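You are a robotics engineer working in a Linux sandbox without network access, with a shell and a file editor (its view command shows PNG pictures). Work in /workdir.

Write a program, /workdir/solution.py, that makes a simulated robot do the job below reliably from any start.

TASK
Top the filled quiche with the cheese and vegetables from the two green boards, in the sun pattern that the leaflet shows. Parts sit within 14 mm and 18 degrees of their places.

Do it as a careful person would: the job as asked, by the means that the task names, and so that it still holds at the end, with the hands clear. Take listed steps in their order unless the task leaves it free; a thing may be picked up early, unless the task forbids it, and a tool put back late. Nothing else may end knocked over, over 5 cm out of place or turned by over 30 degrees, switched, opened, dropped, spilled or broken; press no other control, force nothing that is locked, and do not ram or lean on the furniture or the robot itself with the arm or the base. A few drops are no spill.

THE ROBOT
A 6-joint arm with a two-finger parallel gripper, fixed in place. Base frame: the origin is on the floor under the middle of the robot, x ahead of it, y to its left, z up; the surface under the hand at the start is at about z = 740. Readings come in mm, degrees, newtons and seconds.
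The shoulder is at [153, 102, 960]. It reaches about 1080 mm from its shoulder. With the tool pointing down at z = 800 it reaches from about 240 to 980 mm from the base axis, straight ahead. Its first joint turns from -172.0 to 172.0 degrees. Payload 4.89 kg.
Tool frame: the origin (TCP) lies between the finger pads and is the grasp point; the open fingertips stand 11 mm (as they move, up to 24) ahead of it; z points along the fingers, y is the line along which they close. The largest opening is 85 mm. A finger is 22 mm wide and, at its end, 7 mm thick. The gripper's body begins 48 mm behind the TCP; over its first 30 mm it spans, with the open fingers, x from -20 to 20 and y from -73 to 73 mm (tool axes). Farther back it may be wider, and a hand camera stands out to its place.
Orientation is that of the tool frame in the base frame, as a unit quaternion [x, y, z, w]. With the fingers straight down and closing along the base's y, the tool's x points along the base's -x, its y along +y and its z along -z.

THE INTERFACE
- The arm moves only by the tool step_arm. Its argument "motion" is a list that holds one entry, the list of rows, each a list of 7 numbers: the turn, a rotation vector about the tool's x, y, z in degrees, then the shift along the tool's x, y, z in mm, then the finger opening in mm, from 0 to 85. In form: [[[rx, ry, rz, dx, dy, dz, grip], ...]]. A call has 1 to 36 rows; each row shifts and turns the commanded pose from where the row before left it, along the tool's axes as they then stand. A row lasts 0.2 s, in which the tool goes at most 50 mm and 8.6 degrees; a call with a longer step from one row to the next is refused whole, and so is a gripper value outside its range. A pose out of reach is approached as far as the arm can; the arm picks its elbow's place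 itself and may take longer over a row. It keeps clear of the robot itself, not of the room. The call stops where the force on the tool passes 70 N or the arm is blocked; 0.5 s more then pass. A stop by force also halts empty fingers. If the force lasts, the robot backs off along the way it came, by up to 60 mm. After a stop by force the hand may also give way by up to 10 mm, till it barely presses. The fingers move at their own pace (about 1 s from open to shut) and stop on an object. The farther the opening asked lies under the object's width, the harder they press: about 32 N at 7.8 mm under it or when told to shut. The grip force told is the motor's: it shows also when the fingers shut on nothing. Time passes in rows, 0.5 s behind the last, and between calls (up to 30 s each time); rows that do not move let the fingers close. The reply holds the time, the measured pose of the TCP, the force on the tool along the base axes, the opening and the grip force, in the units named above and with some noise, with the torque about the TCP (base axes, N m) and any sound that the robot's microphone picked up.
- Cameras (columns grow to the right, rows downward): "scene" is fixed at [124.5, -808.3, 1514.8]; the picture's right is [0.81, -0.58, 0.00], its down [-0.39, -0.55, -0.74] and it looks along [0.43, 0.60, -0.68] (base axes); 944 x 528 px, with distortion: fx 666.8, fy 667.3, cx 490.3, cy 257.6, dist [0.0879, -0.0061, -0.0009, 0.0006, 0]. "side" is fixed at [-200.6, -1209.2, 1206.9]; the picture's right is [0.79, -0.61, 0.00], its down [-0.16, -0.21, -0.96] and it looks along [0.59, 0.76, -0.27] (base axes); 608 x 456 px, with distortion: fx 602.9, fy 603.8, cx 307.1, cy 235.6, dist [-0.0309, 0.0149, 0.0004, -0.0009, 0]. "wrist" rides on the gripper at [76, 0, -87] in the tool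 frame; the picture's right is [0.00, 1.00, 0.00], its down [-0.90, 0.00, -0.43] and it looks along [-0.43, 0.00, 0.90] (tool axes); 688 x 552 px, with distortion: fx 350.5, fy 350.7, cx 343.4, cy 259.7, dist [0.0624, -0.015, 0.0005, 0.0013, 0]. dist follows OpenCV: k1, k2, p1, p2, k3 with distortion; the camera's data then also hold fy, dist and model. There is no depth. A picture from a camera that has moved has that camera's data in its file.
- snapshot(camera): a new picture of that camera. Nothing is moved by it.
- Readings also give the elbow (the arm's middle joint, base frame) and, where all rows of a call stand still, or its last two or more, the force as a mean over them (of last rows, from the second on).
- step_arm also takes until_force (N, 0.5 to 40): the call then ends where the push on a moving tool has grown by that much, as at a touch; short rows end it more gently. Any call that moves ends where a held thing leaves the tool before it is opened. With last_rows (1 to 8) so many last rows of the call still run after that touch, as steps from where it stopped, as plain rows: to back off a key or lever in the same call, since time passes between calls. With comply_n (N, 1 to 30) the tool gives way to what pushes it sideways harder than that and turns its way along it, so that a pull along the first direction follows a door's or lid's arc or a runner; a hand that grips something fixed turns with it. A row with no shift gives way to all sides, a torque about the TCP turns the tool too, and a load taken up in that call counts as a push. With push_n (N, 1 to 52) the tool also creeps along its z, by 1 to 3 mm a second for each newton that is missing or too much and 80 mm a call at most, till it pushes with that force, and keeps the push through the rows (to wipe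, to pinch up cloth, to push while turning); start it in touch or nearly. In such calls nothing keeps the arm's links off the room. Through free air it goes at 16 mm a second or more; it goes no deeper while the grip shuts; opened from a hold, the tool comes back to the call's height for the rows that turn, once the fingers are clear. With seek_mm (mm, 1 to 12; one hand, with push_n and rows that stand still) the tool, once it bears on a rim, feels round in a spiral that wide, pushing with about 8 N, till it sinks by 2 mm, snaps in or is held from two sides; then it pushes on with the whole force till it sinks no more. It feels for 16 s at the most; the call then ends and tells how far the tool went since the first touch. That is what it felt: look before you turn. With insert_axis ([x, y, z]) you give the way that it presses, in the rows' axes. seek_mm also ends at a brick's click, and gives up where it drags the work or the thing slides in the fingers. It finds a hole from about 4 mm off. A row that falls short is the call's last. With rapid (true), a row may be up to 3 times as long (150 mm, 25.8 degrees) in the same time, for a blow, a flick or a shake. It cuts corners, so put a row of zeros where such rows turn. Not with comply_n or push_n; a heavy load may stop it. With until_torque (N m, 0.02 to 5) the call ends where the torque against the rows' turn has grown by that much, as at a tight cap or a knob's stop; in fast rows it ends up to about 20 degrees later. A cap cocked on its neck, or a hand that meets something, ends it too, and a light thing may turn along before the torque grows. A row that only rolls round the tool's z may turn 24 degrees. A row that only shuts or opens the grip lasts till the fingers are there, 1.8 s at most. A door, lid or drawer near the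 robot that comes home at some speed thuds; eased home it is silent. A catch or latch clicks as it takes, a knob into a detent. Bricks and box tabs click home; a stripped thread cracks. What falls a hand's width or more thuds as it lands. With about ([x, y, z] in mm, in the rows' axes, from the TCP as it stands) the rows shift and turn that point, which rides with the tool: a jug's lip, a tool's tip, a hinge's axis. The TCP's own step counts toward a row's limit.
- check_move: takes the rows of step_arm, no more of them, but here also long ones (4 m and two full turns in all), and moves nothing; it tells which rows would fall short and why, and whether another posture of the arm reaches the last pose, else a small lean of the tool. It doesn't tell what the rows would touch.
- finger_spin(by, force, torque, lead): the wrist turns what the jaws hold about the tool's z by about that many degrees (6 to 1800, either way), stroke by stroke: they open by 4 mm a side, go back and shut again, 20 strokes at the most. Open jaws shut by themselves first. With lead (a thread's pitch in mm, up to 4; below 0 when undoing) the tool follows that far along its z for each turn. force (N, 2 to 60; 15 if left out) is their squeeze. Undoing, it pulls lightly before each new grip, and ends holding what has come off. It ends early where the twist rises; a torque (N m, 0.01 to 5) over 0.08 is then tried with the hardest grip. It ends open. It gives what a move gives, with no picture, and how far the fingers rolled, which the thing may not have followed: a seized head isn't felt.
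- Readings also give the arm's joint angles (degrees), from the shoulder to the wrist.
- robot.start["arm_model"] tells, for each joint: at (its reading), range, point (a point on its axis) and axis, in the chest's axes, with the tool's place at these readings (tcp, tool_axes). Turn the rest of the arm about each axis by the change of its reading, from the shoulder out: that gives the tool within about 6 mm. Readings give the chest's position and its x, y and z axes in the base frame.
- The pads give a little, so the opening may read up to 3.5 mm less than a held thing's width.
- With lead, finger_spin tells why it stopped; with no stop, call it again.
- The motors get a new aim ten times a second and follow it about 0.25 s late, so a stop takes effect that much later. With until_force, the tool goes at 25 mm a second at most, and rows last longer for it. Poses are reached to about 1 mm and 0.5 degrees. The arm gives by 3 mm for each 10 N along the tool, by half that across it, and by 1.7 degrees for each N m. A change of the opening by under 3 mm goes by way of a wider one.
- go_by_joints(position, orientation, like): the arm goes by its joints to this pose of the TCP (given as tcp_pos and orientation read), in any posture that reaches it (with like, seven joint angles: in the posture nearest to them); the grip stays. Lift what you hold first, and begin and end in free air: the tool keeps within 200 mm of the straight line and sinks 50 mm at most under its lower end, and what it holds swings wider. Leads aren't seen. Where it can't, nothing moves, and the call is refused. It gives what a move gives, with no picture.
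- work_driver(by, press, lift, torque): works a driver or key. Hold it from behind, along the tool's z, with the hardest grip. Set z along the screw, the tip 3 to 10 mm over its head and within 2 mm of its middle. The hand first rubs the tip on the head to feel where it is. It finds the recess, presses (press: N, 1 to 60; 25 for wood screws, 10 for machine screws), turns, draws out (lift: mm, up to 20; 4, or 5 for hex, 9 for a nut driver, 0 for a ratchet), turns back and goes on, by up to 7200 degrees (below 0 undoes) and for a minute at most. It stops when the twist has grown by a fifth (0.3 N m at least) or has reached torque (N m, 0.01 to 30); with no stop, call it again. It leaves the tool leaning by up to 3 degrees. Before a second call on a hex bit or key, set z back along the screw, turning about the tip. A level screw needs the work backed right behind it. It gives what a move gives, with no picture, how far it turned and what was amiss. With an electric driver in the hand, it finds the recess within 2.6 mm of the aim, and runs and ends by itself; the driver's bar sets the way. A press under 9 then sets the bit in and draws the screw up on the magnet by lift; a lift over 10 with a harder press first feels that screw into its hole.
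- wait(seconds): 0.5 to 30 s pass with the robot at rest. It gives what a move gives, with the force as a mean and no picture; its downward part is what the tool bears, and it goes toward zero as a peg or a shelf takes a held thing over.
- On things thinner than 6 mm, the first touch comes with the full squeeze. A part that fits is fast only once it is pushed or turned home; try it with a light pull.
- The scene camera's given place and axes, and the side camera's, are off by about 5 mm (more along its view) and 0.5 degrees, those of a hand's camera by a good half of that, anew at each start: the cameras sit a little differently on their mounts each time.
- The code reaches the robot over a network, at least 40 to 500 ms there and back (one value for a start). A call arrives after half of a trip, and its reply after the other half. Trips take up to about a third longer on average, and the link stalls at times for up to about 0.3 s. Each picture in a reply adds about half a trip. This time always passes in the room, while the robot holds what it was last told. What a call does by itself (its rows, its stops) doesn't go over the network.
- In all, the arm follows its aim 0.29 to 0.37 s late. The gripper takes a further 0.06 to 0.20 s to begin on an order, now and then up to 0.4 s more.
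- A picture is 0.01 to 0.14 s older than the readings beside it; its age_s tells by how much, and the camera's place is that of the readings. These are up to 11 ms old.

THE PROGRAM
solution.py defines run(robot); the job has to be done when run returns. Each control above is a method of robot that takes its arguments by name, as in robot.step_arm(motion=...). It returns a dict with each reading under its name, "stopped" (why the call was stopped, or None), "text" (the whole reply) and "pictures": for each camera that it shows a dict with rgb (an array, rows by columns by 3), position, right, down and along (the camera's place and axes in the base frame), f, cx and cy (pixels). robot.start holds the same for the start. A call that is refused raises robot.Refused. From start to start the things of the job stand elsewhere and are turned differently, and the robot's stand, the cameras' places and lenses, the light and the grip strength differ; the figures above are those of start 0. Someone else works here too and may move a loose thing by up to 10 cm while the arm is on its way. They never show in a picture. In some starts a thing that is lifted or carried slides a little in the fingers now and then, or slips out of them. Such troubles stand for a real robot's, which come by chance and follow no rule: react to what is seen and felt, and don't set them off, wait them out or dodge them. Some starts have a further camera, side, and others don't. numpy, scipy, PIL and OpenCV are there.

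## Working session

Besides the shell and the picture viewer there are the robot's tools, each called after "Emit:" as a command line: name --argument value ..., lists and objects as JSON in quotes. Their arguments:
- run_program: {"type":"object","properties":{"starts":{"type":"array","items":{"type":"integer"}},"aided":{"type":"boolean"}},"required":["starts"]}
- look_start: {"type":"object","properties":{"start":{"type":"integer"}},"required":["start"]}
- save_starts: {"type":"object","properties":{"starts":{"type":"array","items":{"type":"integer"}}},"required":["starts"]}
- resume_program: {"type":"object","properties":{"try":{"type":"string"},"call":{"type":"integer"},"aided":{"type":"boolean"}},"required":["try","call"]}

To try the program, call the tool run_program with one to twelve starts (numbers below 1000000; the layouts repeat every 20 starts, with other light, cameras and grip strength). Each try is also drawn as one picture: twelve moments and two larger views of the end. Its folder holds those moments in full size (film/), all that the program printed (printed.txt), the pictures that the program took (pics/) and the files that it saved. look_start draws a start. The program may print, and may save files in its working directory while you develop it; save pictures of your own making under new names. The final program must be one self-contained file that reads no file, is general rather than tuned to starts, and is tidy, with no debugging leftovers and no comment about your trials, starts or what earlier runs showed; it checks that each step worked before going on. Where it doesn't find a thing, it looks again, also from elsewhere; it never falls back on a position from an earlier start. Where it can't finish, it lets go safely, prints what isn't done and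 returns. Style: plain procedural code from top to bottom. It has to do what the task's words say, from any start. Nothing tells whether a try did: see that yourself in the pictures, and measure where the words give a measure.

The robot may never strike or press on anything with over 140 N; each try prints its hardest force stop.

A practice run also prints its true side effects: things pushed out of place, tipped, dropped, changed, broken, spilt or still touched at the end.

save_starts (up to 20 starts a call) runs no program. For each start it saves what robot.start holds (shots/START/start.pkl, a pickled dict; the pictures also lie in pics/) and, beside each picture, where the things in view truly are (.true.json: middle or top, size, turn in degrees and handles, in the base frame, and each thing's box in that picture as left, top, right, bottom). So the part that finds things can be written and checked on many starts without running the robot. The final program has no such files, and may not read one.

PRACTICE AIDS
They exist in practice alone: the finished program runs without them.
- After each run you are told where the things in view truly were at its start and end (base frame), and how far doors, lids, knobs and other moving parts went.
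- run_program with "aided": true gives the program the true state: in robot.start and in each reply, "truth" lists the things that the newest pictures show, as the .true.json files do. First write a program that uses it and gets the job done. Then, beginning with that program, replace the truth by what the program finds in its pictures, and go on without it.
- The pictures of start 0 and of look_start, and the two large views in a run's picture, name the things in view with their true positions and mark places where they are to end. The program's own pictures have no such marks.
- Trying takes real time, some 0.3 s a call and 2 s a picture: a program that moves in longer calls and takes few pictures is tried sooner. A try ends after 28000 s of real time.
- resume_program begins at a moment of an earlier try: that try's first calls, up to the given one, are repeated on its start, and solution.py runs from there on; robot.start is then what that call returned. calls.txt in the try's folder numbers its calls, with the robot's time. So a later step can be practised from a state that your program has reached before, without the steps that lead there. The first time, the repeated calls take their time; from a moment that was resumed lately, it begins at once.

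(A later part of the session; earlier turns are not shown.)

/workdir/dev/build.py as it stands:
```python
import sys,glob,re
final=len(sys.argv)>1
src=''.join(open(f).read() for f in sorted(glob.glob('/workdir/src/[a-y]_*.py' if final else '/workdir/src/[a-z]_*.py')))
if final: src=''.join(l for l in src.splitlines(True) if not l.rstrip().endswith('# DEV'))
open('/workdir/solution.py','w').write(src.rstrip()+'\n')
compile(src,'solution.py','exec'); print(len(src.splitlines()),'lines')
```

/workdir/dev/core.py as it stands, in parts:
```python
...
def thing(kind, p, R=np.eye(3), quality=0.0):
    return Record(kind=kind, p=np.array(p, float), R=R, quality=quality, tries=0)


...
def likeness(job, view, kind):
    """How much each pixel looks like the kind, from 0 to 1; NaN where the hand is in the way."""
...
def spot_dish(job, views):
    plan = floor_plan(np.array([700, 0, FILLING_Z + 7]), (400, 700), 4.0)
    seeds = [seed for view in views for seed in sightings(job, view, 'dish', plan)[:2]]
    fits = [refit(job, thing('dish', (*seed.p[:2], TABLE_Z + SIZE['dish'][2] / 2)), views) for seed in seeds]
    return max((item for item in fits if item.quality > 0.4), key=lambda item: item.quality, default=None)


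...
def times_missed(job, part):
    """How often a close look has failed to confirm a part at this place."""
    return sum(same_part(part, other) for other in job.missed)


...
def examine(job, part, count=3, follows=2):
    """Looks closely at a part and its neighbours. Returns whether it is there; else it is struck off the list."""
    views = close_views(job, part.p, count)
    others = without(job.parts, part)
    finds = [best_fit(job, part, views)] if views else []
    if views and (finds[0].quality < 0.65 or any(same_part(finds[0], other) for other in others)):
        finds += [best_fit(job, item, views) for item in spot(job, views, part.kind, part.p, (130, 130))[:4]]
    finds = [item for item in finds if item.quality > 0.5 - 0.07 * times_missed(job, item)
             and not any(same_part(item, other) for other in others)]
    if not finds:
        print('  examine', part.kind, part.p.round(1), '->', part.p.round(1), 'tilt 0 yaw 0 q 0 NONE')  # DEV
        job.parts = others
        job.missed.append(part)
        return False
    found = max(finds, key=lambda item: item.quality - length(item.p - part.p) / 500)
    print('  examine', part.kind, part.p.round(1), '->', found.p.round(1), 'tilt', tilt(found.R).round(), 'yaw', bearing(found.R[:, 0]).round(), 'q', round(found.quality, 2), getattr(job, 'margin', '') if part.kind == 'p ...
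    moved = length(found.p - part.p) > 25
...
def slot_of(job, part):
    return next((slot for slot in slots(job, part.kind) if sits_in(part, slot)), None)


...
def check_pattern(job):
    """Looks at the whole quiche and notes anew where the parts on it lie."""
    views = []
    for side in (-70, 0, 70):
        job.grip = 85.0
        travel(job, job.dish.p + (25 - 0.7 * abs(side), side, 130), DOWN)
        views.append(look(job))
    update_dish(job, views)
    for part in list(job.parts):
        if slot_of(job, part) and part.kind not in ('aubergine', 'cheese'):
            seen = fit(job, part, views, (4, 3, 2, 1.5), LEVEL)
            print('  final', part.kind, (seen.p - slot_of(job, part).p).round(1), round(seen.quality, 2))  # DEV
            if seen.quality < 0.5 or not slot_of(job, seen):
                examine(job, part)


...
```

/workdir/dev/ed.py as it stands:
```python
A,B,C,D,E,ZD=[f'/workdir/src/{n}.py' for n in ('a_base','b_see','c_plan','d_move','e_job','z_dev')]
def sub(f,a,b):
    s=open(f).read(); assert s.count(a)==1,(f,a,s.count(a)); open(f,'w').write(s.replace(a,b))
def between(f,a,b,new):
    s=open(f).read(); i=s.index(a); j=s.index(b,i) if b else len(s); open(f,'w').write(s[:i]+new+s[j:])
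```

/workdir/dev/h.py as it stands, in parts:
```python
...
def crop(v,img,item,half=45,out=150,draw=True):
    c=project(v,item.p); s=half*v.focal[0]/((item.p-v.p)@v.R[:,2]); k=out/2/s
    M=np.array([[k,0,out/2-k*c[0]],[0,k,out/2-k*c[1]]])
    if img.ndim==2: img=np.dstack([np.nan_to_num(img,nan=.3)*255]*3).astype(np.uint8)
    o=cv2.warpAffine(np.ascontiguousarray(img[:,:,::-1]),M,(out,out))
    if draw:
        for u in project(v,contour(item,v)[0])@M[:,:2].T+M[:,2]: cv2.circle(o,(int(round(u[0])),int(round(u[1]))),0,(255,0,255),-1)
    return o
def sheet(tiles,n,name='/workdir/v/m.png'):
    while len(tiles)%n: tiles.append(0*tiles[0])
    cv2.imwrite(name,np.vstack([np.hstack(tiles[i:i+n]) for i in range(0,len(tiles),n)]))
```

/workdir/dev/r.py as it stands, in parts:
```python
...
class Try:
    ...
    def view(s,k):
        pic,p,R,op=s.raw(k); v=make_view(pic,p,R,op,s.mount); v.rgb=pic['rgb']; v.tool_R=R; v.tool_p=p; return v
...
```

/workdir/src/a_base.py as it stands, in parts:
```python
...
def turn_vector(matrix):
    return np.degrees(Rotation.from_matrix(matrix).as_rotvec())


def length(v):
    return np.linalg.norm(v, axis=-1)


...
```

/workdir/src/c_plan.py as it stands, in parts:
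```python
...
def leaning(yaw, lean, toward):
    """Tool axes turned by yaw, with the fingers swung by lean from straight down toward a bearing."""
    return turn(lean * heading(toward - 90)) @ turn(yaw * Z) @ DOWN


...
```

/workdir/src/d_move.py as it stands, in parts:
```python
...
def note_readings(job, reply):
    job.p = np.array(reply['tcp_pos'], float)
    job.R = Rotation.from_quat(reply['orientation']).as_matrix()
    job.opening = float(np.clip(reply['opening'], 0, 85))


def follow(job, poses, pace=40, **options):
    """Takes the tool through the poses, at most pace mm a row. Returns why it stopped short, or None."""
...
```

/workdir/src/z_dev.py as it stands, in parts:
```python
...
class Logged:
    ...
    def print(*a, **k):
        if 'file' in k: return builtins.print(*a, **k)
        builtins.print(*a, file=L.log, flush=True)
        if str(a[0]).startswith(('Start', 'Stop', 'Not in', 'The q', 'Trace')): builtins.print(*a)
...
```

View /workdir/v/m.png

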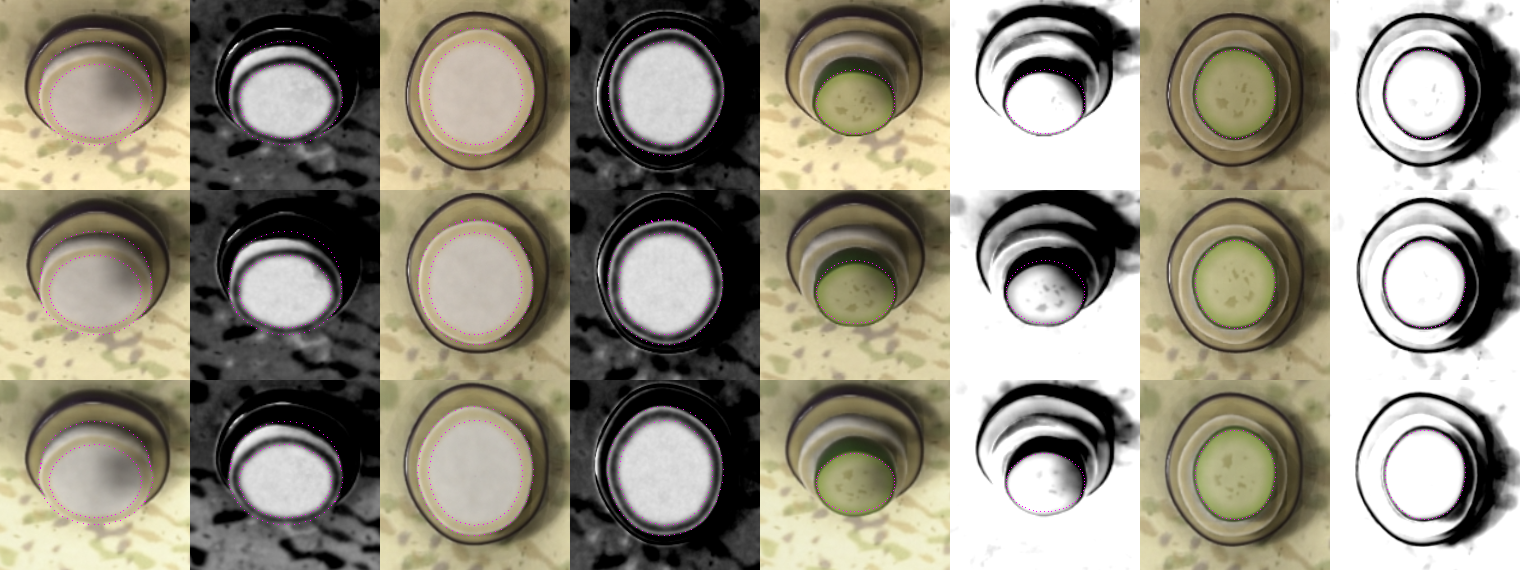

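```bash
cd /workdir/dev; python - <<'EOF'
from ed import *
sub(E,'''    finds = [item for item in finds if item.quality > 0.5 - 0.07 * times_missed(job, item)
             and not any''','''    finds = [item for item in finds if item.quality > (0.35 if slot_of(job, item) else 0.5 - 0.07 * times_missed(job, item))
             and not any''')
sub(E,'''        if slot_of(job, part) and part.kind not in ('aubergine', 'cheese'):''','''        if slot_of(job, part) and part.kind != 'cheese':''')
sub(E,'''            if seen.quality < 0.5 or not slot_of(job, seen):''','''            if seen.quality < (0.2 if part.kind == 'aubergine' else 0.5) or not slot_of(job, seen):''')
EOF
cat > res.py <<'EOF'
# summary of tries from their logs
import sys,glob,re,numpy as np
for d in sorted(sum([glob.glob(f'/workdir/runs/{a}*') for a in sys.argv[1:]],[])):
    L=open(d+'/log.txt').read().splitlines(); print('==',d.split('/')[-1],'moves',sum(l.startswith('plan') for l in L),'surveys',sum(l.startswith('survey') for l in L))
    for i,l in enumerate(L):
        s=re.sub(r' +',' ',l.split(' dish [')[0])[:170]; v=[np.array(x.replace(',',' ').split(),float) for x in re.findall(r'\[([-\d., e]+)\]',l)]
        if l.startswith('  examine'):
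            q=float(l.split(' q ')[1].split()[0])
            if np.linalg.norm(v[0]-v[1])>9 or q<0.55 or (len(v)>2 and abs(v[2][0]-v[2][1])<0.12) or 'tilt 180' in l: print(i,s)
        elif l.startswith('plan'):
            if float(l.split()[3])>11: print(i,s)
        elif l.startswith('  down') or l.startswith('  left'):
            if abs(float(l.split('left')[1].split()[0]))>2.9: print(i,s)
        elif l.startswith('  in hand'):
            if float(l.split(']')[2].split()[0])>0.45 and (abs(v[0]).max()>4.5 or abs(v[1]).max()>8): print(i,s)
        elif l.startswith('  final'):
            if np.linalg.norm(v[0][:2])>5 or float(l.split()[-1])<0.5: print(i,s)
        elif l.startswith('  hover'):
            if float(l.split()[-1])<0.45: print(i,s)
        elif l.startswith('    ['):
            m=re.search(r'F=(\[.*?\])',l)
            if m and np.linalg.norm(eval(m[1]))>6: print(i,s)
        elif not l.startswith(('survey','      TRUTH')): print(i,s)
EOF
python mock.py 0 20; cd ..; python dev/build.py
```

```text
_start20 calls 318 shots 137 moves 18 cpu 21 ['The quiche is topped.']
1211 lines
```

Emit:
run_program --starts '[27,28,29,35,36,38]' --aided true

```text
start 27: the program ran to its end; ended at 759 s after 483 calls; force stops 0; side effects: none; picture: runs/012_start27/film.png
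truly, at the start (base frame, mm): filled quiche middle [744.0, -94.0, 754.0], turned -92.0 degrees; aubergine slice middle [680.0, 104.0, 754.0], turned 68.0 degrees; goat cheese slice middle [588.0, -264.0, 754.0], turned 21.0 degrees; courgette slice middle [621.0, -372.0, 754.0], turned -98.0 degrees; thick tomato slice middle [595.0, 293.0, 750.0], turned 172.0 degrees; yellow pepper strip middle [1023.0, -428.0, 744.0], turned -125.0 degrees; black olive ring middle [571.0, -323.0, 753.0], turned 142.0 degrees; thick tomato slice middle [555.0, 142.0, 753.0], turned 167.0 degrees; yellow pepper strip middle [798.0, -467.0, 753.0], turned -21.0 degrees; black olive ring middle [905.0, -351.0, 744.0], turned -161.0 degrees; thick tomato slice middle [907.0, 343.0, 744.0], turned -33.0 degrees; yellow pepper strip middle [533.0, -190.0, 744.0], turned 72.0 degrees; black olive ring middle [676.0, -519.0, 744.0], turned -43.0 degrees; thick tomato slice middle [563.0, -63.0, 744.0], turned -64.0 degrees; yellow pepper strip middle [843.0, -570.0, 744.0], turned -11.0 degrees; black olive ring middle [704.0, -307.0, 753.0], turned -120.0 degrees
truly, at the end (base frame, mm): filled quiche middle [744.0, -94.0, 754.0], turned -92.0 degrees; aubergine slice middle [744.0, -94.0, 768.0], turned 53.0 degrees; goat cheese slice middle [744.0, -95.0, 778.0], turned 98.0 degrees; courgette slice middle [744.0, -93.0, 788.0], turned -54.0 degrees; thick tomato slice middle [768.0, -168.0, 767.0], turned 38.0 degrees; yellow pepper strip middle [723.0, -158.0, 767.0], turned -108.0 degrees; black olive ring middle [680.0, -140.0, 776.0], turned 164.0 degrees; thick tomato slice middle [679.0, -49.0, 767.0], turned 132.0 degrees; yellow pepper strip middle [799.0, -53.0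, 767.0], turned 35.0 degrees; black olive ring middle [821.0, -94.0, 776.0], turned -150.0 degrees; thick tomato slice middle [768.0, -19.0, 767.0], turned -155.0 degrees; yellow pepper strip middle [671.0, -94.0, 767.0], turned -179.0 degrees; black olive ring middle [767.0, -21.0, 776.0], turned -6.0 degrees; thick tomato slice middle [819.0, -94.0, 767.0], turned -49.0 degrees; yellow pepper strip middle [722.0, -26.0, 767.0], turned 105.0 degrees; black olive ring middle [767.0, -168.0, 776.0], turned -117.0 degrees
The quiche is topped.
calls 483 clock 758.6 cpu 77

start 28: the program ran to its end; ended at 782 s after 358 calls; force stops 0; side effects: none; picture: runs/012_start28/film.png
truly, at the start (base frame, mm): filled quiche middle [759.0, -105.0, 754.0], turned -89.0 degrees; aubergine slice middle [835.0, 120.0, 754.0], turned -12.0 degrees; goat cheese slice middle [498.0, -404.0, 745.0], turned 71.0 degrees; courgette slice middle [774.0, -580.0, 745.0], turned -176.0 degrees; thick tomato slice middle [697.0, 102.0, 753.0], turned -91.0 degrees; yellow pepper strip middle [901.0, -588.0, 744.0], turned -44.0 degrees; black olive ring middle [839.0, -381.0, 753.0], turned 167.0 degrees; thick tomato slice middle [609.0, 84.0, 753.0], turned 137.0 degrees; yellow pepper strip middle [646.0, -419.0, 753.0], turned 6.0 degrees; black olive ring middle [660.0, -529.0, 744.0], turned -114.0 degrees; thick tomato slice middle [526.0, 210.0, 749.0], turned -101.0 degrees; yellow pepper strip middle [996.0, -381.0, 744.0], turned 39.0 degrees; black olive ring middle [550.0, -515.0, 744.0], turned -75.0 degrees; thick tomato slice middle [944.0, 197.0, 744.0], turned 3.0 degrees; yellow pepper strip middle [564.0, -466.0, 753.0], turned 15.0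 degrees; black olive ring middle [826.0, -522.0, 744.0], turned 120.0 degrees
truly, at the end (base frame, mm): filled quiche middle [759.0, -105.0, 754.0], turned -89.0 degrees; aubergine slice middle [757.0, -105.0, 768.0], turned -27.0 degrees; goat cheese slice middle [758.0, -105.0, 778.0], turned 116.0 degrees; courgette slice middle [758.0, -106.0, 788.0], turned -146.0 degrees; thick tomato slice middle [697.0, 102.0, 753.0], turned -91.0 degrees; yellow pepper strip middle [738.0, -167.0, 767.0], turned -109.0 degrees; black olive ring middle [839.0, -381.0, 753.0], turned 167.0 degrees; thick tomato slice middle [609.0, 84.0, 753.0], turned 137.0 degrees; yellow pepper strip middle [812.0, -146.0, 767.0], turned -40.0 degrees; black olive ring middle [660.0, -529.0, 744.0], turned -114.0 degrees; thick tomato slice middle [526.0, 210.0, 749.0], turned -101.0 degrees; yellow pepper strip middle [688.0, -106.0, 767.0], turned 179.0 degrees; black olive ring middle [550.0, -515.0, 744.0], turned -75.0 degrees; thick tomato slice middle [944.0, 197.0, 744.0], turned 3.0 degrees; yellow pepper strip middle [814.0, -65.0, 767.0], turned 33.0 degrees; black olive ring middle [826.0, -522.0, 744.0], turned 120.0 degrees
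Starting over, because the fingers missed the pepper.
Starting over, because the pepper slipped out of the fingers.
Starting over, because the pepper slipped out of the fingers.
Starting over, because the pepper is not where it was.
Starting over, because the pepper cannot be gripped where it lies.
Starting over, because the pepper is not where it was.
Starting over, because the pepper is not where it was.
Not in place: 1 x pepper, 5 x tomato, 5 x olive
calls 358 clock 781.7 cpu 112

start 29: the program ran to its end; ended at 792 s after 558 calls; force stops 0; side effects: none; picture: runs/012_start29/film.png
truly, at the start (base frame, mm): filled quiche middle [726.0, 0.0, 754.0], turned -90.0 degrees; aubergine slice middle [852.0, 245.0, 754.0], turned -173.0 degrees; goat cheese slice middle [714.0, -171.0, 754.0], turned 4.0 degrees; courgette slice middle [676.0, -322.0, 754.0], turned -104.0 degrees; thick tomato slice middle [609.0, 398.0, 749.0], turned -96.0 degrees; yellow pepper strip middle [747.0, -389.0, 750.0], turned -122.0 degrees; black olive ring middle [941.0, -156.0, 744.0], turned 53.0 degrees; thick tomato slice middle [737.0, 180.0, 753.0], turned -77.0 degrees; yellow pepper strip middle [637.0, -405.0, 745.0], turned 23.0 degrees; black olive ring middle [525.0, -39.0, 744.0], turned -177.0 degrees; thick tomato slice middle [973.0, 360.0, 744.0], turned 20.0 degrees; yellow pepper strip middle [948.0, -339.0, 744.0], turned -124.0 degrees; black olive ring middle [893.0, -200.0, 744.0], turned 157.0 degrees; thick tomato slice middle [730.0, 308.0, 753.0], turned -147.0 degrees; yellow pepper strip middle [784.0, -147.0, 744.0], turned 178.0 degrees; black olive ring middle [881.0, -97.0, 744.0], turned 15.0 degrees
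truly, at the end (base frame, mm): filled quiche middle [726.0, 0.0, 754.0], turned -90.0 degrees; aubergine slice middle [723.0, 0.0, 768.0], turned 157.0 degrees; goat cheese slice middle [726.0, 1.0, 778.0], turned 18.0 degrees; courgette slice middle [726.0, 1.0, 788.0], turned -74.0 degrees; thick tomato slice middle [801.0, 1.0, 767.0], turned -170.0 degrees; yellow pepper strip middle [782.0, 41.0, 767.0], turned 35.0 degrees; black olive ring middle [748.0, -72.0, 776.0], turned 55.0 degrees; thick tomato slice middle [662.0, -46.0, 767.0], turned -73.0 degrees; yellow pepper strip middle [703.0, -68.0, 767.0], turned -108.0 degrees; black olive ring middle [663.0, 46.0, 776.0], turned -168.0 degrees; thick tomato slice middle [748.0, 72.0, 767.0], turned 61.0 degrees; yellow pepper strip middle [704.0, 69.0, 767.0], turned 109.0 degrees; black olive ring middle [802.0, 0.0, 776.0], turned 171.0 degrees; thick tomato slice middle [662.0, 47.0, 767.0], turned 147.0 degrees; yellow pepper strip middle [654.0, 0.0, 767.0], turned -179.0 degrees; black olive ring middle [749.0, 75.0, 776.0], turned 33.0 degrees
Starting over, because the pepper slipped out of the fingers.
Starting over, because the pepper slipped out of the fingers.
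The quiche is topped.
calls 558 clock 792.2 cpu 88

start 35: the program ran to its end; ended at 892 s after 555 calls; force stops 0; side effects: none; picture: runs/012_start35/film.png
truly, at the start (base frame, mm): filled quiche middle [776.0, 50.0, 754.0], turned -90.0 degrees; aubergine slice middle [923.0, 234.0, 751.0], turned -103.0 degrees; goat cheese slice middle [712.0, -147.0, 754.0], turned -53.0 degrees; courgette slice middle [752.0, -434.0, 745.0], turned 24.0 degrees; thick tomato slice middle [760.0, 431.0, 752.0], turned -28.0 degrees; yellow pepper strip middle [1035.0, -214.0, 744.0], turned 129.0 degrees; black olive ring middle [588.0, -2.0, 744.0], turned -176.0 degrees; thick tomato slice middle [780.0, 225.0, 753.0], turned 6.0 degrees; yellow pepper strip middle [926.0, -265.0, 745.0], turned -95.0 degrees; black olive ring middle [590.0, 40.0, 744.0], turned 141.0 degrees; thick tomato slice middle [676.0, 522.0, 744.0], turned 64.0 degrees; yellow pepper strip middle [961.0, -196.0, 744.0], turned -9.0 degrees; black olive ring middle [678.0, -214.0, 753.0], turned -170.0 degrees; thick tomato slice middle [991.0, 474.0, 744.0], turned 142.0 degrees; yellow pepper strip middle [849.0, -278.0, 753.0], turned 64.0 degrees; black olive ring middle [814.0, -431.0, 744.0], turned -120.0 degrees
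truly, at the end (base frame, mm): filled quiche middle [776.0, 50.0, 754.0], turned -90.0 degrees; aubergine slice middle [775.0, 50.0, 768.0], turned -103.0 degrees; goat cheese slice middle [776.0, 50.0, 778.0], turned -24.0 degrees; courgette slice middle [776.0, 51.0, 788.0], turned 61.0 degrees; thick tomato slice middle [712.0, 3.0, 767.0], turned -63.0 degrees; yellow pepper strip middle [831.0, 90.0, 767.0], turned 34.0 degrees; black olive ring middle [797.0, 123.0, 776.0], turned -159.0 degrees; thick tomato slice middle [799.0, -22.0, 767.0], turned -66.0 degrees; yellow pepper strip middle [753.0, -20.0, 767.0], turned -107.0 degrees; black olive ring middle [798.0, -23.0, 776.0], turned 142.0 degrees; thick tomato slice middle [851.0, 51.0, 767.0], turned 34.0 degrees; yellow pepper strip middle [830.0, 11.0, 767.0], turned -38.0 degrees; black olive ring middle [713.0, 96.0, 776.0], turned -146.0 degrees; thick tomato slice middle [799.0, 123.0, 767.0], turned -26.0 degrees; yellow pepper strip middle [703.0, 49.0, 767.0], turned -179.0 degrees; black olive ring middle [852.0, 50.0, 776.0], turned -81.0 degrees
The quiche is topped.
calls 555 clock 891.9 cpu 95

start 36: the program ran to its end; ended at 769 s after 479 calls; force stops 0; side effects: none; picture: runs/012_start36/film.png
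truly, at the start (base frame, mm): filled quiche middle [667.0, -47.0, 754.0], turned -84.0 degrees; aubergine slice middle [680.0, 418.0, 745.0], turned -1.0 degrees; goat cheese slice middle [487.0, -359.0, 750.0], turned 95.0 degrees; courgette slice middle [946.0, -354.0, 745.0], turned -5.0 degrees; thick tomato slice middle [916.0, 469.0, 744.0], turned -89.0 degrees; yellow pepper strip middle [474.0, -197.0, 744.0], turned -84.0 degrees; black olive ring middle [558.0, -434.0, 749.0], turned 179.0 degrees; thick tomato slice middle [485.0, 153.0, 750.0], turned 178.0 degrees; yellow pepper strip middle [774.0, -254.0, 753.0], turned -51.0 degrees; black olive ring middle [746.0, -480.0, 744.0], turned -162.0 degrees; thick tomato slice middle [556.0, 194.0, 753.0], turned 109.0 degrees; yellow pepper strip middle [489.0, -93.0, 744.0], turned 86.0 degrees; black olive ring middle [846.0, -136.0, 744.0], turned -71.0 degrees; thick tomato slice middle [484.0, 36.0, 744.0], turned 101.0 degrees; yellow pepper strip middle [831.0, -539.0, 744.0], turned 65.0 degrees; black olive ring middle [715.0, -249.0, 753.0], turned -164.0 degrees
truly, at the end (base frame, mm): filled quiche middle [667.0, -47.0, 754.0], turned -84.0 degrees; aubergine slice middle [668.0, -47.0, 768.0], turned -46.0 degrees; goat cheese slice middle [666.0, -47.0, 778.0], turned 80.0 degrees; courgette slice middle [665.0, -45.0, 788.0], turned 10.0 degrees; thick tomato slice middle [689.0, -118.0, 767.0], turned -175.0 degrees; yellow pepper strip middle [723.0, -8.0, 767.0], turned 35.0 degrees; black olive ring middle [692.0, 25.0, 776.0], turned -41.0 degrees; thick tomato slice middle [690.0, 25.0, 767.0], turned -154.0 degrees; yellow pepper strip middle [722.0, -87.0, 767.0], turned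 -38.0 degrees; black olive ring middle [603.0, -2.0, 776.0], turned -138.0 degrees; thick tomato slice middle [602.0, 0.0, 767.0], turned 58.0 degrees; yellow pepper strip middle [594.0, -46.0, 767.0], turned -180.0 degrees; black olive ring middle [604.0, -92.0, 776.0], turned -82.0 degrees; thick tomato slice middle [604.0, -93.0, 767.0], turned 153.0 degrees; yellow pepper strip middle [646.0, 19.0, 767.0], turned 107.0 degrees; black olive ring middle [743.0, -47.0, 776.0], turned -149.0 degrees
The quiche is topped.
calls 479 clock 768.7 cpu 81

start 38: the program ran to its end; ended at 827 s after 553 calls; force stops 0; side effects: none; picture: runs/012_start38/film.png
truly, at the start (base frame, mm): filled quiche middle [776.0, -50.0, 754.0], turned -90.0 degrees; aubergine slice middle [811.0, 161.0, 754.0], turned -149.0 degrees; goat cheese slice middle [736.0, -318.0, 754.0], turned 170.0 degrees; courgette slice middle [701.0, -211.0, 752.0], turned 17.0 degrees; thick tomato slice middle [604.0, 26.0, 744.0], turned -7.0 degrees; yellow pepper strip middle [593.0, -102.0, 744.0], turned 153.0 degrees; black olive ring middle [615.0, -468.0, 744.0], turned -175.0 degrees; thick tomato slice middle [693.0, 153.0, 753.0], turned 40.0 degrees; yellow pepper strip middle [587.0, -290.0, 750.0], turned 177.0 degrees; black olive ring middle [595.0, -342.0, 749.0], turned -85.0 degrees; thick tomato slice middle [952.0, 441.0, 744.0], turned 112.0 degrees; yellow pepper strip middle [761.0, -555.0, 744.0], turned -89.0 degrees; black olive ring middle [882.0, -323.0, 753.0], turned 32.0 degrees; thick tomato slice middle [703.0, 271.0, 753.0], turned -87.0 degrees; yellow pepper strip middle [770.0, -464.0, 745.0], turned 28.0 degrees; black olive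 ring middle [834.0, -209.0, 749.0], turned -27.0 degrees
truly, at the end (base frame, mm): filled quiche middle [776.0, -50.0, 754.0], turned -90.0 degrees; aubergine slice middle [775.0, -49.0, 768.0], turned -164.0 degrees; goat cheese slice middle [777.0, -49.0, 778.0], turned -175.0 degrees; courgette slice middle [776.0, -50.0, 788.0], turned 99.0 degrees; thick tomato slice middle [852.0, -50.0, 767.0], turned -22.0 degrees; yellow pepper strip middle [702.0, -50.0, 767.0], turned -180.0 degrees; black olive ring middle [799.0, -123.0, 776.0], turned -158.0 degrees; thick tomato slice middle [713.0, -5.0, 767.0], turned 5.0 degrees; yellow pepper strip middle [753.0, -120.0, 767.0], turned -107.0 degrees; black olive ring middle [798.0, 22.0, 776.0], turned 114.0 degrees; thick tomato slice middle [798.0, 22.0, 767.0], turned 139.0 degrees; yellow pepper strip middle [830.0, -92.0, 767.0], turned -39.0 degrees; black olive ring middle [714.0, -96.0, 776.0], turned 36.0 degrees; thick tomato slice middle [712.0, -96.0, 767.0], turned -81.0 degrees; yellow pepper strip middle [831.0, -10.0, 767.0], turned 34.0 degrees; black olive ring middle [854.0, -48.0, 776.0], turned 33.0 degrees
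The quiche is topped.
calls 553 clock 827.4 cpu 92
```

```bash
cd /workdir; python dev/res.py 012 | cut -c1-150
```

```text
== 012_start27 moves 19 surveys 1
263 plan pepper cost 31.6 w 64 open 82 lean 50 j6 -171 -> [ 665. -391. 754.] tilt 0 lean 50 cost 17.2 drop 0
780 The quiche is topped.
== 012_start28 moves 13 surveys 7
148  examine pepper [ 728.7 -238.5 753.4] -> [ 731.9 -234.5 743.9] tilt 172.0 yaw -3.0 q 0.73 [np.float64(0.49), np.float64(0.79)]
149 plan pepper cost 41.3 w 64 open 82 lean 52 j6 43 -> [ 745. -310. 756.] tilt 90 lean 31 cost 23.3 drop 7
160 Starting over, because the fingers missed the pepper.
171  examine pepper [ 731.9 -234.5 743.9] -> [ 731.9 -234.5 743.9] tilt 0 yaw 0 q 0 NONE
182 plan pepper cost 24.5 w 11 open 29 lean 40 j6 115 -> [ 688. -105. 767.] tilt 0 lean 40 cost 5.3 drop 0
297 plan pepper cost 15.9 w 12 open 30 lean 30 j6 1 -> [ 736. -173. 767.] tilt 0 lean 30 cost 2.8 drop 0
353  examine pepper [ 732.6 -234.1 757.6] -> [ 732.6 -234.1 757.6] tilt 0 yaw 0 q 0 NONE
382  examine pepper [ 730. -237.3 754.1] -> [ 730. -237.3 754.1] tilt 0 yaw 0 q 0 NONE
411  examine pepper [ 733.4 -237.3 756.3] -> [ 733.4 -237.3 756.3] tilt 0 yaw 0 q 0 NONE
440  examine pepper [ 732.7 -235.5 752.4] -> [ 735.5 -234.5 749.1] tilt 90.0 yaw 179.0 q 0.4 [np.float64(0.37), np.float64(0.86)]
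441 plan pepper cost 28.9 w 64 open 82 lean 10 j6 -123 -> [ 724. -330. 756.] tilt 30 lean 50 cost 19.2 drop 0
452 Starting over, because the pepper slipped out of the fingers.
463  examine pepper [ 735.3 -233.9 749. ] -> [ 736.6 -234.4 743. ] tilt 90.0 yaw -1.0 q 0.47 [np.float64(0.35), np.float64(0.72)]
464 plan pepper cost 29.0 w 64 open 82 lean 10 j6 -123 -> [ 684. -310. 755.] tilt 30 lean 50 cost 19.2 drop 0
468  hover [-0.4 1.9 0. ] 0.32
475 Starting over, because the pepper slipped out of the fingers.
486  examine pepper [ 736.3 -232.8 749. ] -> [ 743.2 -231. 744.2] tilt 180.0 yaw -8.0 q 0.67 [np.float64(0.42), np.float64(0.8)]
487 plan pepper cost 56.6 w 64 open 82 lean 0 j6 68 -> [ 743. -309. 753.] tilt 180 lean 0 cost 50.1 drop 0
491  hover [0. 0. 0.] 0.0
492 Starting over, because the pepper is not where it was.
522  examine pepper [ 739.7 -234.7 754.7] -> [ 743.7 -233.1 739.7] tilt 88.0 yaw 172.0 q 0.6 [np.float64(0.37), np.float64(0.88)]
523 Starting over, because the pepper cannot be gripped where it lies.
534  examine pepper [ 743.7 -233.1 739.7] -> [ 743.1 -230.9 744.8] tilt 180.0 yaw -8.0 q 0.61 [np.float64(0.53), np.float64(0.55)]
535 plan pepper cost 55.9 w 64 open 82 lean 0 j6 67 -> [ 744. -309. 753.] tilt 180 lean 0 cost 50.1 drop 0
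539  hover [0. 0. 0.] 0.0
540 Starting over, because the pepper is not where it was.
551  examine pepper [ 743.1 -230.9 744.8] -> [ 742.7 -230.8 744.9] tilt 180.0 yaw -8.0 q 0.66 [np.float64(0.37), np.float64(0.65)]
552 plan pepper cost 55.9 w 64 open 82 lean 0 j6 67 -> [ 724. -309. 753.] tilt 180 lean 0 cost 50.1 drop 0
556  hover [-0. -0. -0.] 0.0
557 Starting over, because the pepper is not where it was.
579 Not in place: 1 x pepper, 5 x tomato, 5 x olive
== 012_start29 moves 23 surveys 1Traceback (most recent call last):
  File "/workdir/dev/res.py", line 9, in <module>
    if np.linalg.norm(v[0]-v[1])>9 or q<0.55 or (len(v)>2 and abs(v[2][0]-v[2][1])<0.12) or 'tilt 180' in l: print(i,s)
                           ~^^^
IndexError: list index out of range
```

```bash
cd /workdir/dev; sed -i 's/, getattr(job, .margin., ..) if part.kind == .pepper. else ..)/, list(map(float, job.margin)) if part.kind == "pepper" else "")/' ../src/e_job.py; python - <<'EOF'
from ed import *
sub('res.py',"s=re.sub(r' +',' ',l.split(' dish [')[0])[:170]; v=","l=re.sub(r'np.float64\\((.*?)\\)',r'\\1',l); s=re.sub(r' +',' ',l.split(' dish [')[0])[:170]; v=")
sub('res.py',"[-\\d., e]+","[-+\\d., e]+")
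EOF
python res.py 012_start29 012_start3 | cut -c1-140; cat > t20.py <<'EOF'
# crops round a point for the shots between two log lines
from r import *
T=Try(sys.argv[1]); job=T.job; job.dish=spot_dish(job,[T.view(3)]); kind=sys.argv[2]; it=thing(kind,[float(x) for x in sys.argv[3].split(',')]); tiles=[]
half=float(sys.argv[4])
for a in sys.argv[5:]:
    a,b=map(int,a.split('-'))
    for k,s in enumerate(T.shots):
        if a<=s.line<=b: v=T.view(k); tiles+=[crop(v,v.rgb,it,half,260,False)]+([crop(v,likeness(job,v,kind),it,half,260,False)] if os.environ.get('L') else [])
sheet(tiles,6 if len(tiles)>5 else len(tiles))
EOF
python t20.py 012_start28 pepper 732,-234,745 65 136-170 476-492; sed -n '149,160p;441,452p' ../runs/012_start28/log.txt | grep -v TRUTH | cut -c1-150
```

```text
== 012_start29 moves 23 surveys 1
148  examine pepper [ 784.9 -146.9 745. ] -> [ 783.8 -146.9 744.3] tilt 0.0 yaw 177.0 q 0.68 [0.65, 0.7]
186  examine pepper [ 570.8 -184.2 751.6] -> [ 571.7 -185.1 753.4] tilt 0.0 yaw -84.0 q 0.84 [0.46, 0.56]
263 plan pepper cost 18.5 w 64 open 82 lean 10 j6 5 -> [ 745. -212. 753.] tilt 0 lean 10 cost 12.2 drop 0
338  examine pepper [ 636.4 -405.4 743.7] -> [ 636.5 -404.8 744.7] tilt 180.0 yaw 23.0 q 0.86 [0.33, 0.69]
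339 plan pepper cost 35.0 w 64 open 82 lean 50 j6 11 -> [ 625. -292. 756.] tilt 90 lean 40 cost 21.4 drop 4
350 Starting over, because the pepper slipped out of the fingers.
361  examine pepper [ 636.9 -404. 749. ] -> [ 625.9 -390.9 744.8] tilt 172.0 yaw -26.0 q 0.8 [0.39, 0.68]
362 plan pepper cost 36.1 w 64 open 82 lean 53 j6 43 -> [ 625. -292. 756.] tilt 90 lean 30 cost 17.9 drop 2
373 Starting over, because the pepper slipped out of the fingers.
384  examine pepper [ 627. -391.2 749. ] -> [ 623.3 -387.6 744. ] tilt 180.0 yaw -29.0 q 0.76 [0.53, 0.64]
385 plan pepper cost 42.3 w 64 open 82 lean 60 j6 31 -> [ 626. -288. 756.] tilt 90 lean 31 cost 23.3 drop 7
412  examine pepper [ 625.7 -288.4 755.7] -> [ 619.4 -286.2 755.5] tilt 90.0 yaw 54.0 q 0.92 [0.22, 0.31]
423 plan pepper cost 22.9 w 64 open 82 lean 50 j6 -2 -> [ 647. -247. 755.] tilt 30 lean 10 cost 14.5 drop 0
636  down [749.7 -72. 767. ] left 5.5 51.4
901 The quiche is topped.
== 012_start35 moves 21 surveys 1
253 plan pepper cost 24.7 w 64 open 82 lean 30 j6 -54 -> [ 774. -200. 753.] tilt 0 lean 30 cost 13.9 drop 0
328  examine pepper [ 924.3 -265.1 745.4] -> [ 925.5 -265.4 743.9] tilt 180.0 yaw -95.0 q 0.77 [0.43, 0.76]
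329 plan pepper cost 35.6 w 64 open 82 lean 50 j6 163 -> [ 775. -180. 756.] tilt 90 lean 40 cost 21.5 drop 4
368 plan pepper cost 23.2 w 64 open 82 lean 30 j6 2 -> [ 773. -239. 755.] tilt 30 lean 30 cost 15.9 drop 0
600 plan tomato cost 12.5 w 52 open 70 lean 40 j6 156 -> [798. 122. 767.] tilt 0 lean 40 cost 3.4 drop 0
876  final aubergine [0.6 0.2 3. ] 0.44
881  final pepper [0.6 5.1 2.3] 0.84
894 The quiche is topped.
== 012_start36 moves 19 surveys 1
301 plan pepper cost 14.0 w 64 open 82 lean 10 j6 -19 -> [645. 21. 767.] tilt 0 lean 10 cost 6.6 drop 2
643 plan olive cost 21.9 w 17 open 35 lean 50 j6 20 -> [ 596. -382. 755.] tilt 30 lean 10 cost 14.2 drop 0
774 The quiche is topped.
== 012_start38 moves 22 surveys 1
262  examine pepper [ 770.6 -462.3 745.9] -> [ 770.4 -464. 744.5] tilt 180.0 yaw 28.0 q 0.83 [0.27, 0.67]
263 plan pepper cost 51.7 w 12 open 30 lean 0 j6 -70 -> [ 716. -341. 754.] tilt 180 lean 0 cost 50.1 drop 0
290  examine pepper [ 716.5 -341.4 753.5] -> [ 715.6 -341. 753.1] tilt 180.0 yaw -29.0 q 0.93 [0.33, 0.56]
300  examine pepper [ 715.6 -341. 753.1] -> [ 716.1 -341.4 752.9] tilt 180.0 yaw -30.0 q 0.86 [0.3, 0.59]
301 plan pepper cost 34.4 w 64 open 82 lean 60 j6 47 -> [ 715. -301. 756.] tilt 90 lean 30 cost 17.9 drop 2
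339 plan pepper cost 23.2 w 64 open 82 lean 30 j6 -4 -> [ 755. -280. 755.] tilt 30 lean 30 cost 15.9 drop 0
723 plan olive cost 22.6 w 17 open 35 lean 50 j6 124 -> [ 657. -300. 755.] tilt 150 lean 10 cost 16.2 drop 2
892 The quiche is topped.
  examine pepper [ 728.7 -238.5  753.4] -> [ 731.9 -234.5  743.9] tilt 172.0 yaw -3.0 q 0.73 [np.float64(0.49), np.float64(0.79)]
plan pepper cost 41.3 w 64 open 82 lean 52 j6 43 -> [ 745. -310.  756.] tilt 90 lean 31 cost 23.3 drop 7
    [95 step t=195.1 tcp=[728.7, -245.2, 791.2] F=[-0.7, 0.7, 0.2] op=82.0 ff=0.0 rows=15 g=82.0 uf=None  ]
    [96 snap]
  hover [-0.2  1.6 -0. ] 0.93
    [97 step t=197.1 tcp=[729.6, -246.1, 791.1] F=[0.5, 0.0, 0.1] op=82.0 ff=0.0 rows=1 g=82.0 uf=None  ]
    [98 step t=199.2 tcp=[729.4, -244.4, 768.7] F=[-0.8, -0.2, -0.1] op=82.0 ff=0.1 rows=5 g=82.0 uf=4  ]
    [99 step t=201.3 tcp=[729.5, -245.9, 761.9] F=[-0.2, 0.0, -0.5] op=82.0 ff=0.0 rows=5 g=82.0 uf=3  ]
    [100 step t=203.2 tcp=[729.5, -245.9, 762.0] F=[0.1, 0.3, -0.3] op=58.0 ff=0.1 rows=2 g=58.0 uf=None  ]
  left 0.2 grip 58.0 58.0
    [101 step t=205.2 tcp=[729.5, -245.9, 762.0] F=[-0.1, -0.8, 0.0] op=82.3 ff=0.2 rows=2 g=82.0 uf=None  ]
  examine pepper [ 732.7 -235.5  752.4] -> [ 735.5 -234.5  749.1] tilt 90.0 yaw 179.0 q 0.4 [np.float64(0.37), np.float64(0.86)]
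plan pepper cost 28.9 w 64 open 82 lean 10 j6 -123 -> [ 724. -330.  756.] tilt 30 lean 50 cost 19.2 drop 0
    [278 step t=604.5 tcp=[736.2, -245.1, 793.2] F=[1.1, 0.2, 0.8] op=82.1 ff=0.0 rows=20 g=82.0 uf=None  ]
    [279 snap]
  hover [-0.1  1.2  0. ] 0.63
    [280 step t=606.6 tcp=[735.5, -244.5, 791.9] F=[0.1, 0.4, 0.4] op=82.1 ff=0.0 rows=1 g=82.0 uf=None  ]
    [281 step t=608.7 tcp=[734.6, -244.0, 768.5] F=[0.0, 0.3, -0.4] op=82.1 ff=0.1 rows=5 g=82.0 uf=4  ]
    [282 step t=610.7 tcp=[734.8, -244.4, 762.4] F=[0.3, -0.2, 0.8] op=82.1 ff=0.1 rows=5 g=82.0 uf=3  ]
    [283 step t=613.2 tcp=[736.0, -245.0, 762.7] F=[-0.6, 0.5, 2.5] op=64.1 ff=15.2 rows=2 g=58.0 uf=None  ]
  left 0.9 grip 58.0 64.1
    [284 step t=614.8 tcp=[735.2, -244.7, 771.4] F=[-0.8, 0.0, 0.4] op=56.7 ff=0.0 rows=4 g=58.0 uf=None stopped in row 3: the held thing left the too
```

View /workdir/v/m.png

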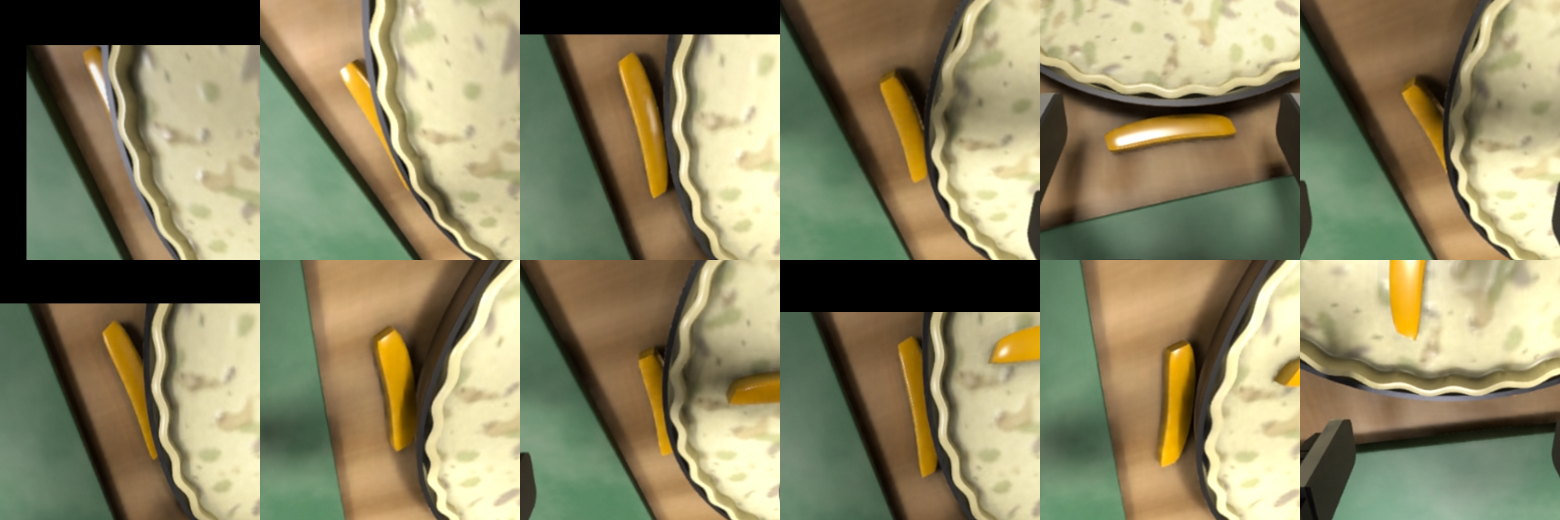

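```bash
cd /workdir; cat src/a_base.py src/b_see.py src/c_plan.py src/d_move.py > solution.py; cat >> solution.py <<'EOF'

def run(robot):
    job = Record(robot=robot, grip=72.0); note_readings(job, robot.start)
    rng = np.random.default_rng(0)
    for i in range(7):
        p = np.array([700, -300, 860.]) + rng.uniform(-40, 40, 3); R = leaning(rng.uniform(-40, 40), 45 * (i % 2), 180)
        follow(job, [(p + 7 * Z, R)]); follow(job, [(p, R)], pace=1.5, until_force=3); out = []
        for k in range(5):
            out.append(f"{(job.p - p).round(1)}{length(turn_vector(job.R.T @ R)):.1f}")
            follow(job, [(p, R)], **({'until_force': 3} if i > 3 else {}))
        print(' '.join(out).replace('  ', ' '))
EOF
```

```text
(no output)
```

Emit:
run_program --starts '[29]' --aided true

```text
start 29: the program ran to its end; ended at 60 s after 49 calls; force stops 0; side effects: none; picture: runs/013_start29/film.png
truly, at the start (base frame, mm): filled quiche middle [726.0, 0.0, 754.0], turned -90.0 degrees; aubergine slice middle [852.0, 245.0, 754.0], turned -173.0 degrees; goat cheese slice middle [714.0, -171.0, 754.0], turned 4.0 degrees; courgette slice middle [676.0, -322.0, 754.0], turned -104.0 degrees; thick tomato slice middle [609.0, 398.0, 749.0], turned -96.0 degrees; yellow pepper strip middle [747.0, -389.0, 750.0], turned -122.0 degrees; black olive ring middle [941.0, -156.0, 744.0], turned 53.0 degrees; thick tomato slice middle [737.0, 180.0, 753.0], turned -77.0 degrees; yellow pepper strip middle [637.0, -405.0, 745.0], turned 23.0 degrees; black olive ring middle [525.0, -39.0, 744.0], turned -177.0 degrees; thick tomato slice middle [973.0, 360.0, 744.0], turned 20.0 degrees; yellow pepper strip middle [948.0, -339.0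, 744.0], turned -124.0 degrees; black olive ring middle [893.0, -200.0, 744.0], turned 157.0 degrees; thick tomato slice middle [730.0, 308.0, 753.0], turned -147.0 degrees; yellow pepper strip middle [784.0, -147.0, 744.0], turned 178.0 degrees; black olive ring middle [881.0, -97.0, 744.0], turned 15.0 degrees
truly, at the end (base frame, mm): filled quiche middle [726.0, 0.0, 754.0], turned -90.0 degrees; aubergine slice middle [852.0, 245.0, 754.0], turned -173.0 degrees; goat cheese slice middle [714.0, -171.0, 754.0], turned 4.0 degrees; courgette slice middle [676.0, -322.0, 754.0], turned -104.0 degrees; thick tomato slice middle [609.0, 398.0, 749.0], turned -96.0 degrees; yellow pepper strip middle [747.0, -389.0, 750.0], turned -122.0 degrees; black olive ring middle [941.0, -156.0, 744.0], turned 53.0 degrees; thick tomato slice middle [737.0, 180.0, 753.0], turned -77.0 degrees; yellow pepper strip middle [637.0, -405.0, 745.0], turned 23.0 degrees; black olive ring middle [525.0, -39.0, 744.0], turned -177.0 degrees; thick tomato slice middle [973.0, 360.0, 744.0], turned 20.0 degrees; yellow pepper strip middle [948.0, -339.0, 744.0], turned -124.0 degrees; black olive ring middle [893.0, -200.0, 744.0], turned 157.0 degrees; thick tomato slice middle [730.0, 308.0, 753.0], turned -147.0 degrees; yellow pepper strip middle [784.0, -147.0, 744.0], turned 178.0 degrees; black olive ring middle [881.0, -97.0, 744.0], turned 15.0 degrees
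[-0.1 -0.7 1.1]0.6 [0.1 0.5 0.2]0.2 [ 0. -0.5 0. ]0.2 [-0.1 -0.6 1.1]0.2 [ 0.  0.4 -0.8]0.5
[ 0.5 0.8 -0.1]0.4 [-0.7 -0.1 -0.5]0.5 [ 0.3 -0.1 0.9]0.5 [ 0.2 -0.1 0.3]0.2 [ 0.4 -0.1 -1. ]0.6
[ 0.2 0.8 -0.1]0.1 [-0.8 0.1 0.2]0.1 [0.2 0.7 0.2]0.1 [ 0.1 -0.  0.2]0.5 [0.1 0.1 0.4]0.1
[-6.8 4.7 1.6]2.5 [-6.7 4.7 1.5]2.5 [-7.7 4.1 0.4]2.2 [-7.5 4.1 0.6]2.2 [-7.5 4.1 0.6]2.2
[-0.6 0.1 -0.7]0.5 [0.5 0.1 0.4]0.3 [ 0.6 -0.2 -0.7]0.3 [-0.6 0.3 0.6]0.5 [ 0.3 -0.1 -0.8]0.5
[-0.8 -0.5 -0.8]0.3 [0.5 0.2 0.2]0.4 [ 0.1 -0.4 0.2]0.3 [ 0.1 -0.6 0.2]0.3 [0.5 0.4 0.2]0.4
[-0.4 -0.2 -0.6]0.5 [-0.1 -0.2 0.4]0.2 [-0.2 0.7 -0.2]0.3 [-0.3 -0.3 -0.2]0.2 [ 0.7 -0.4 0.8]0.2
```

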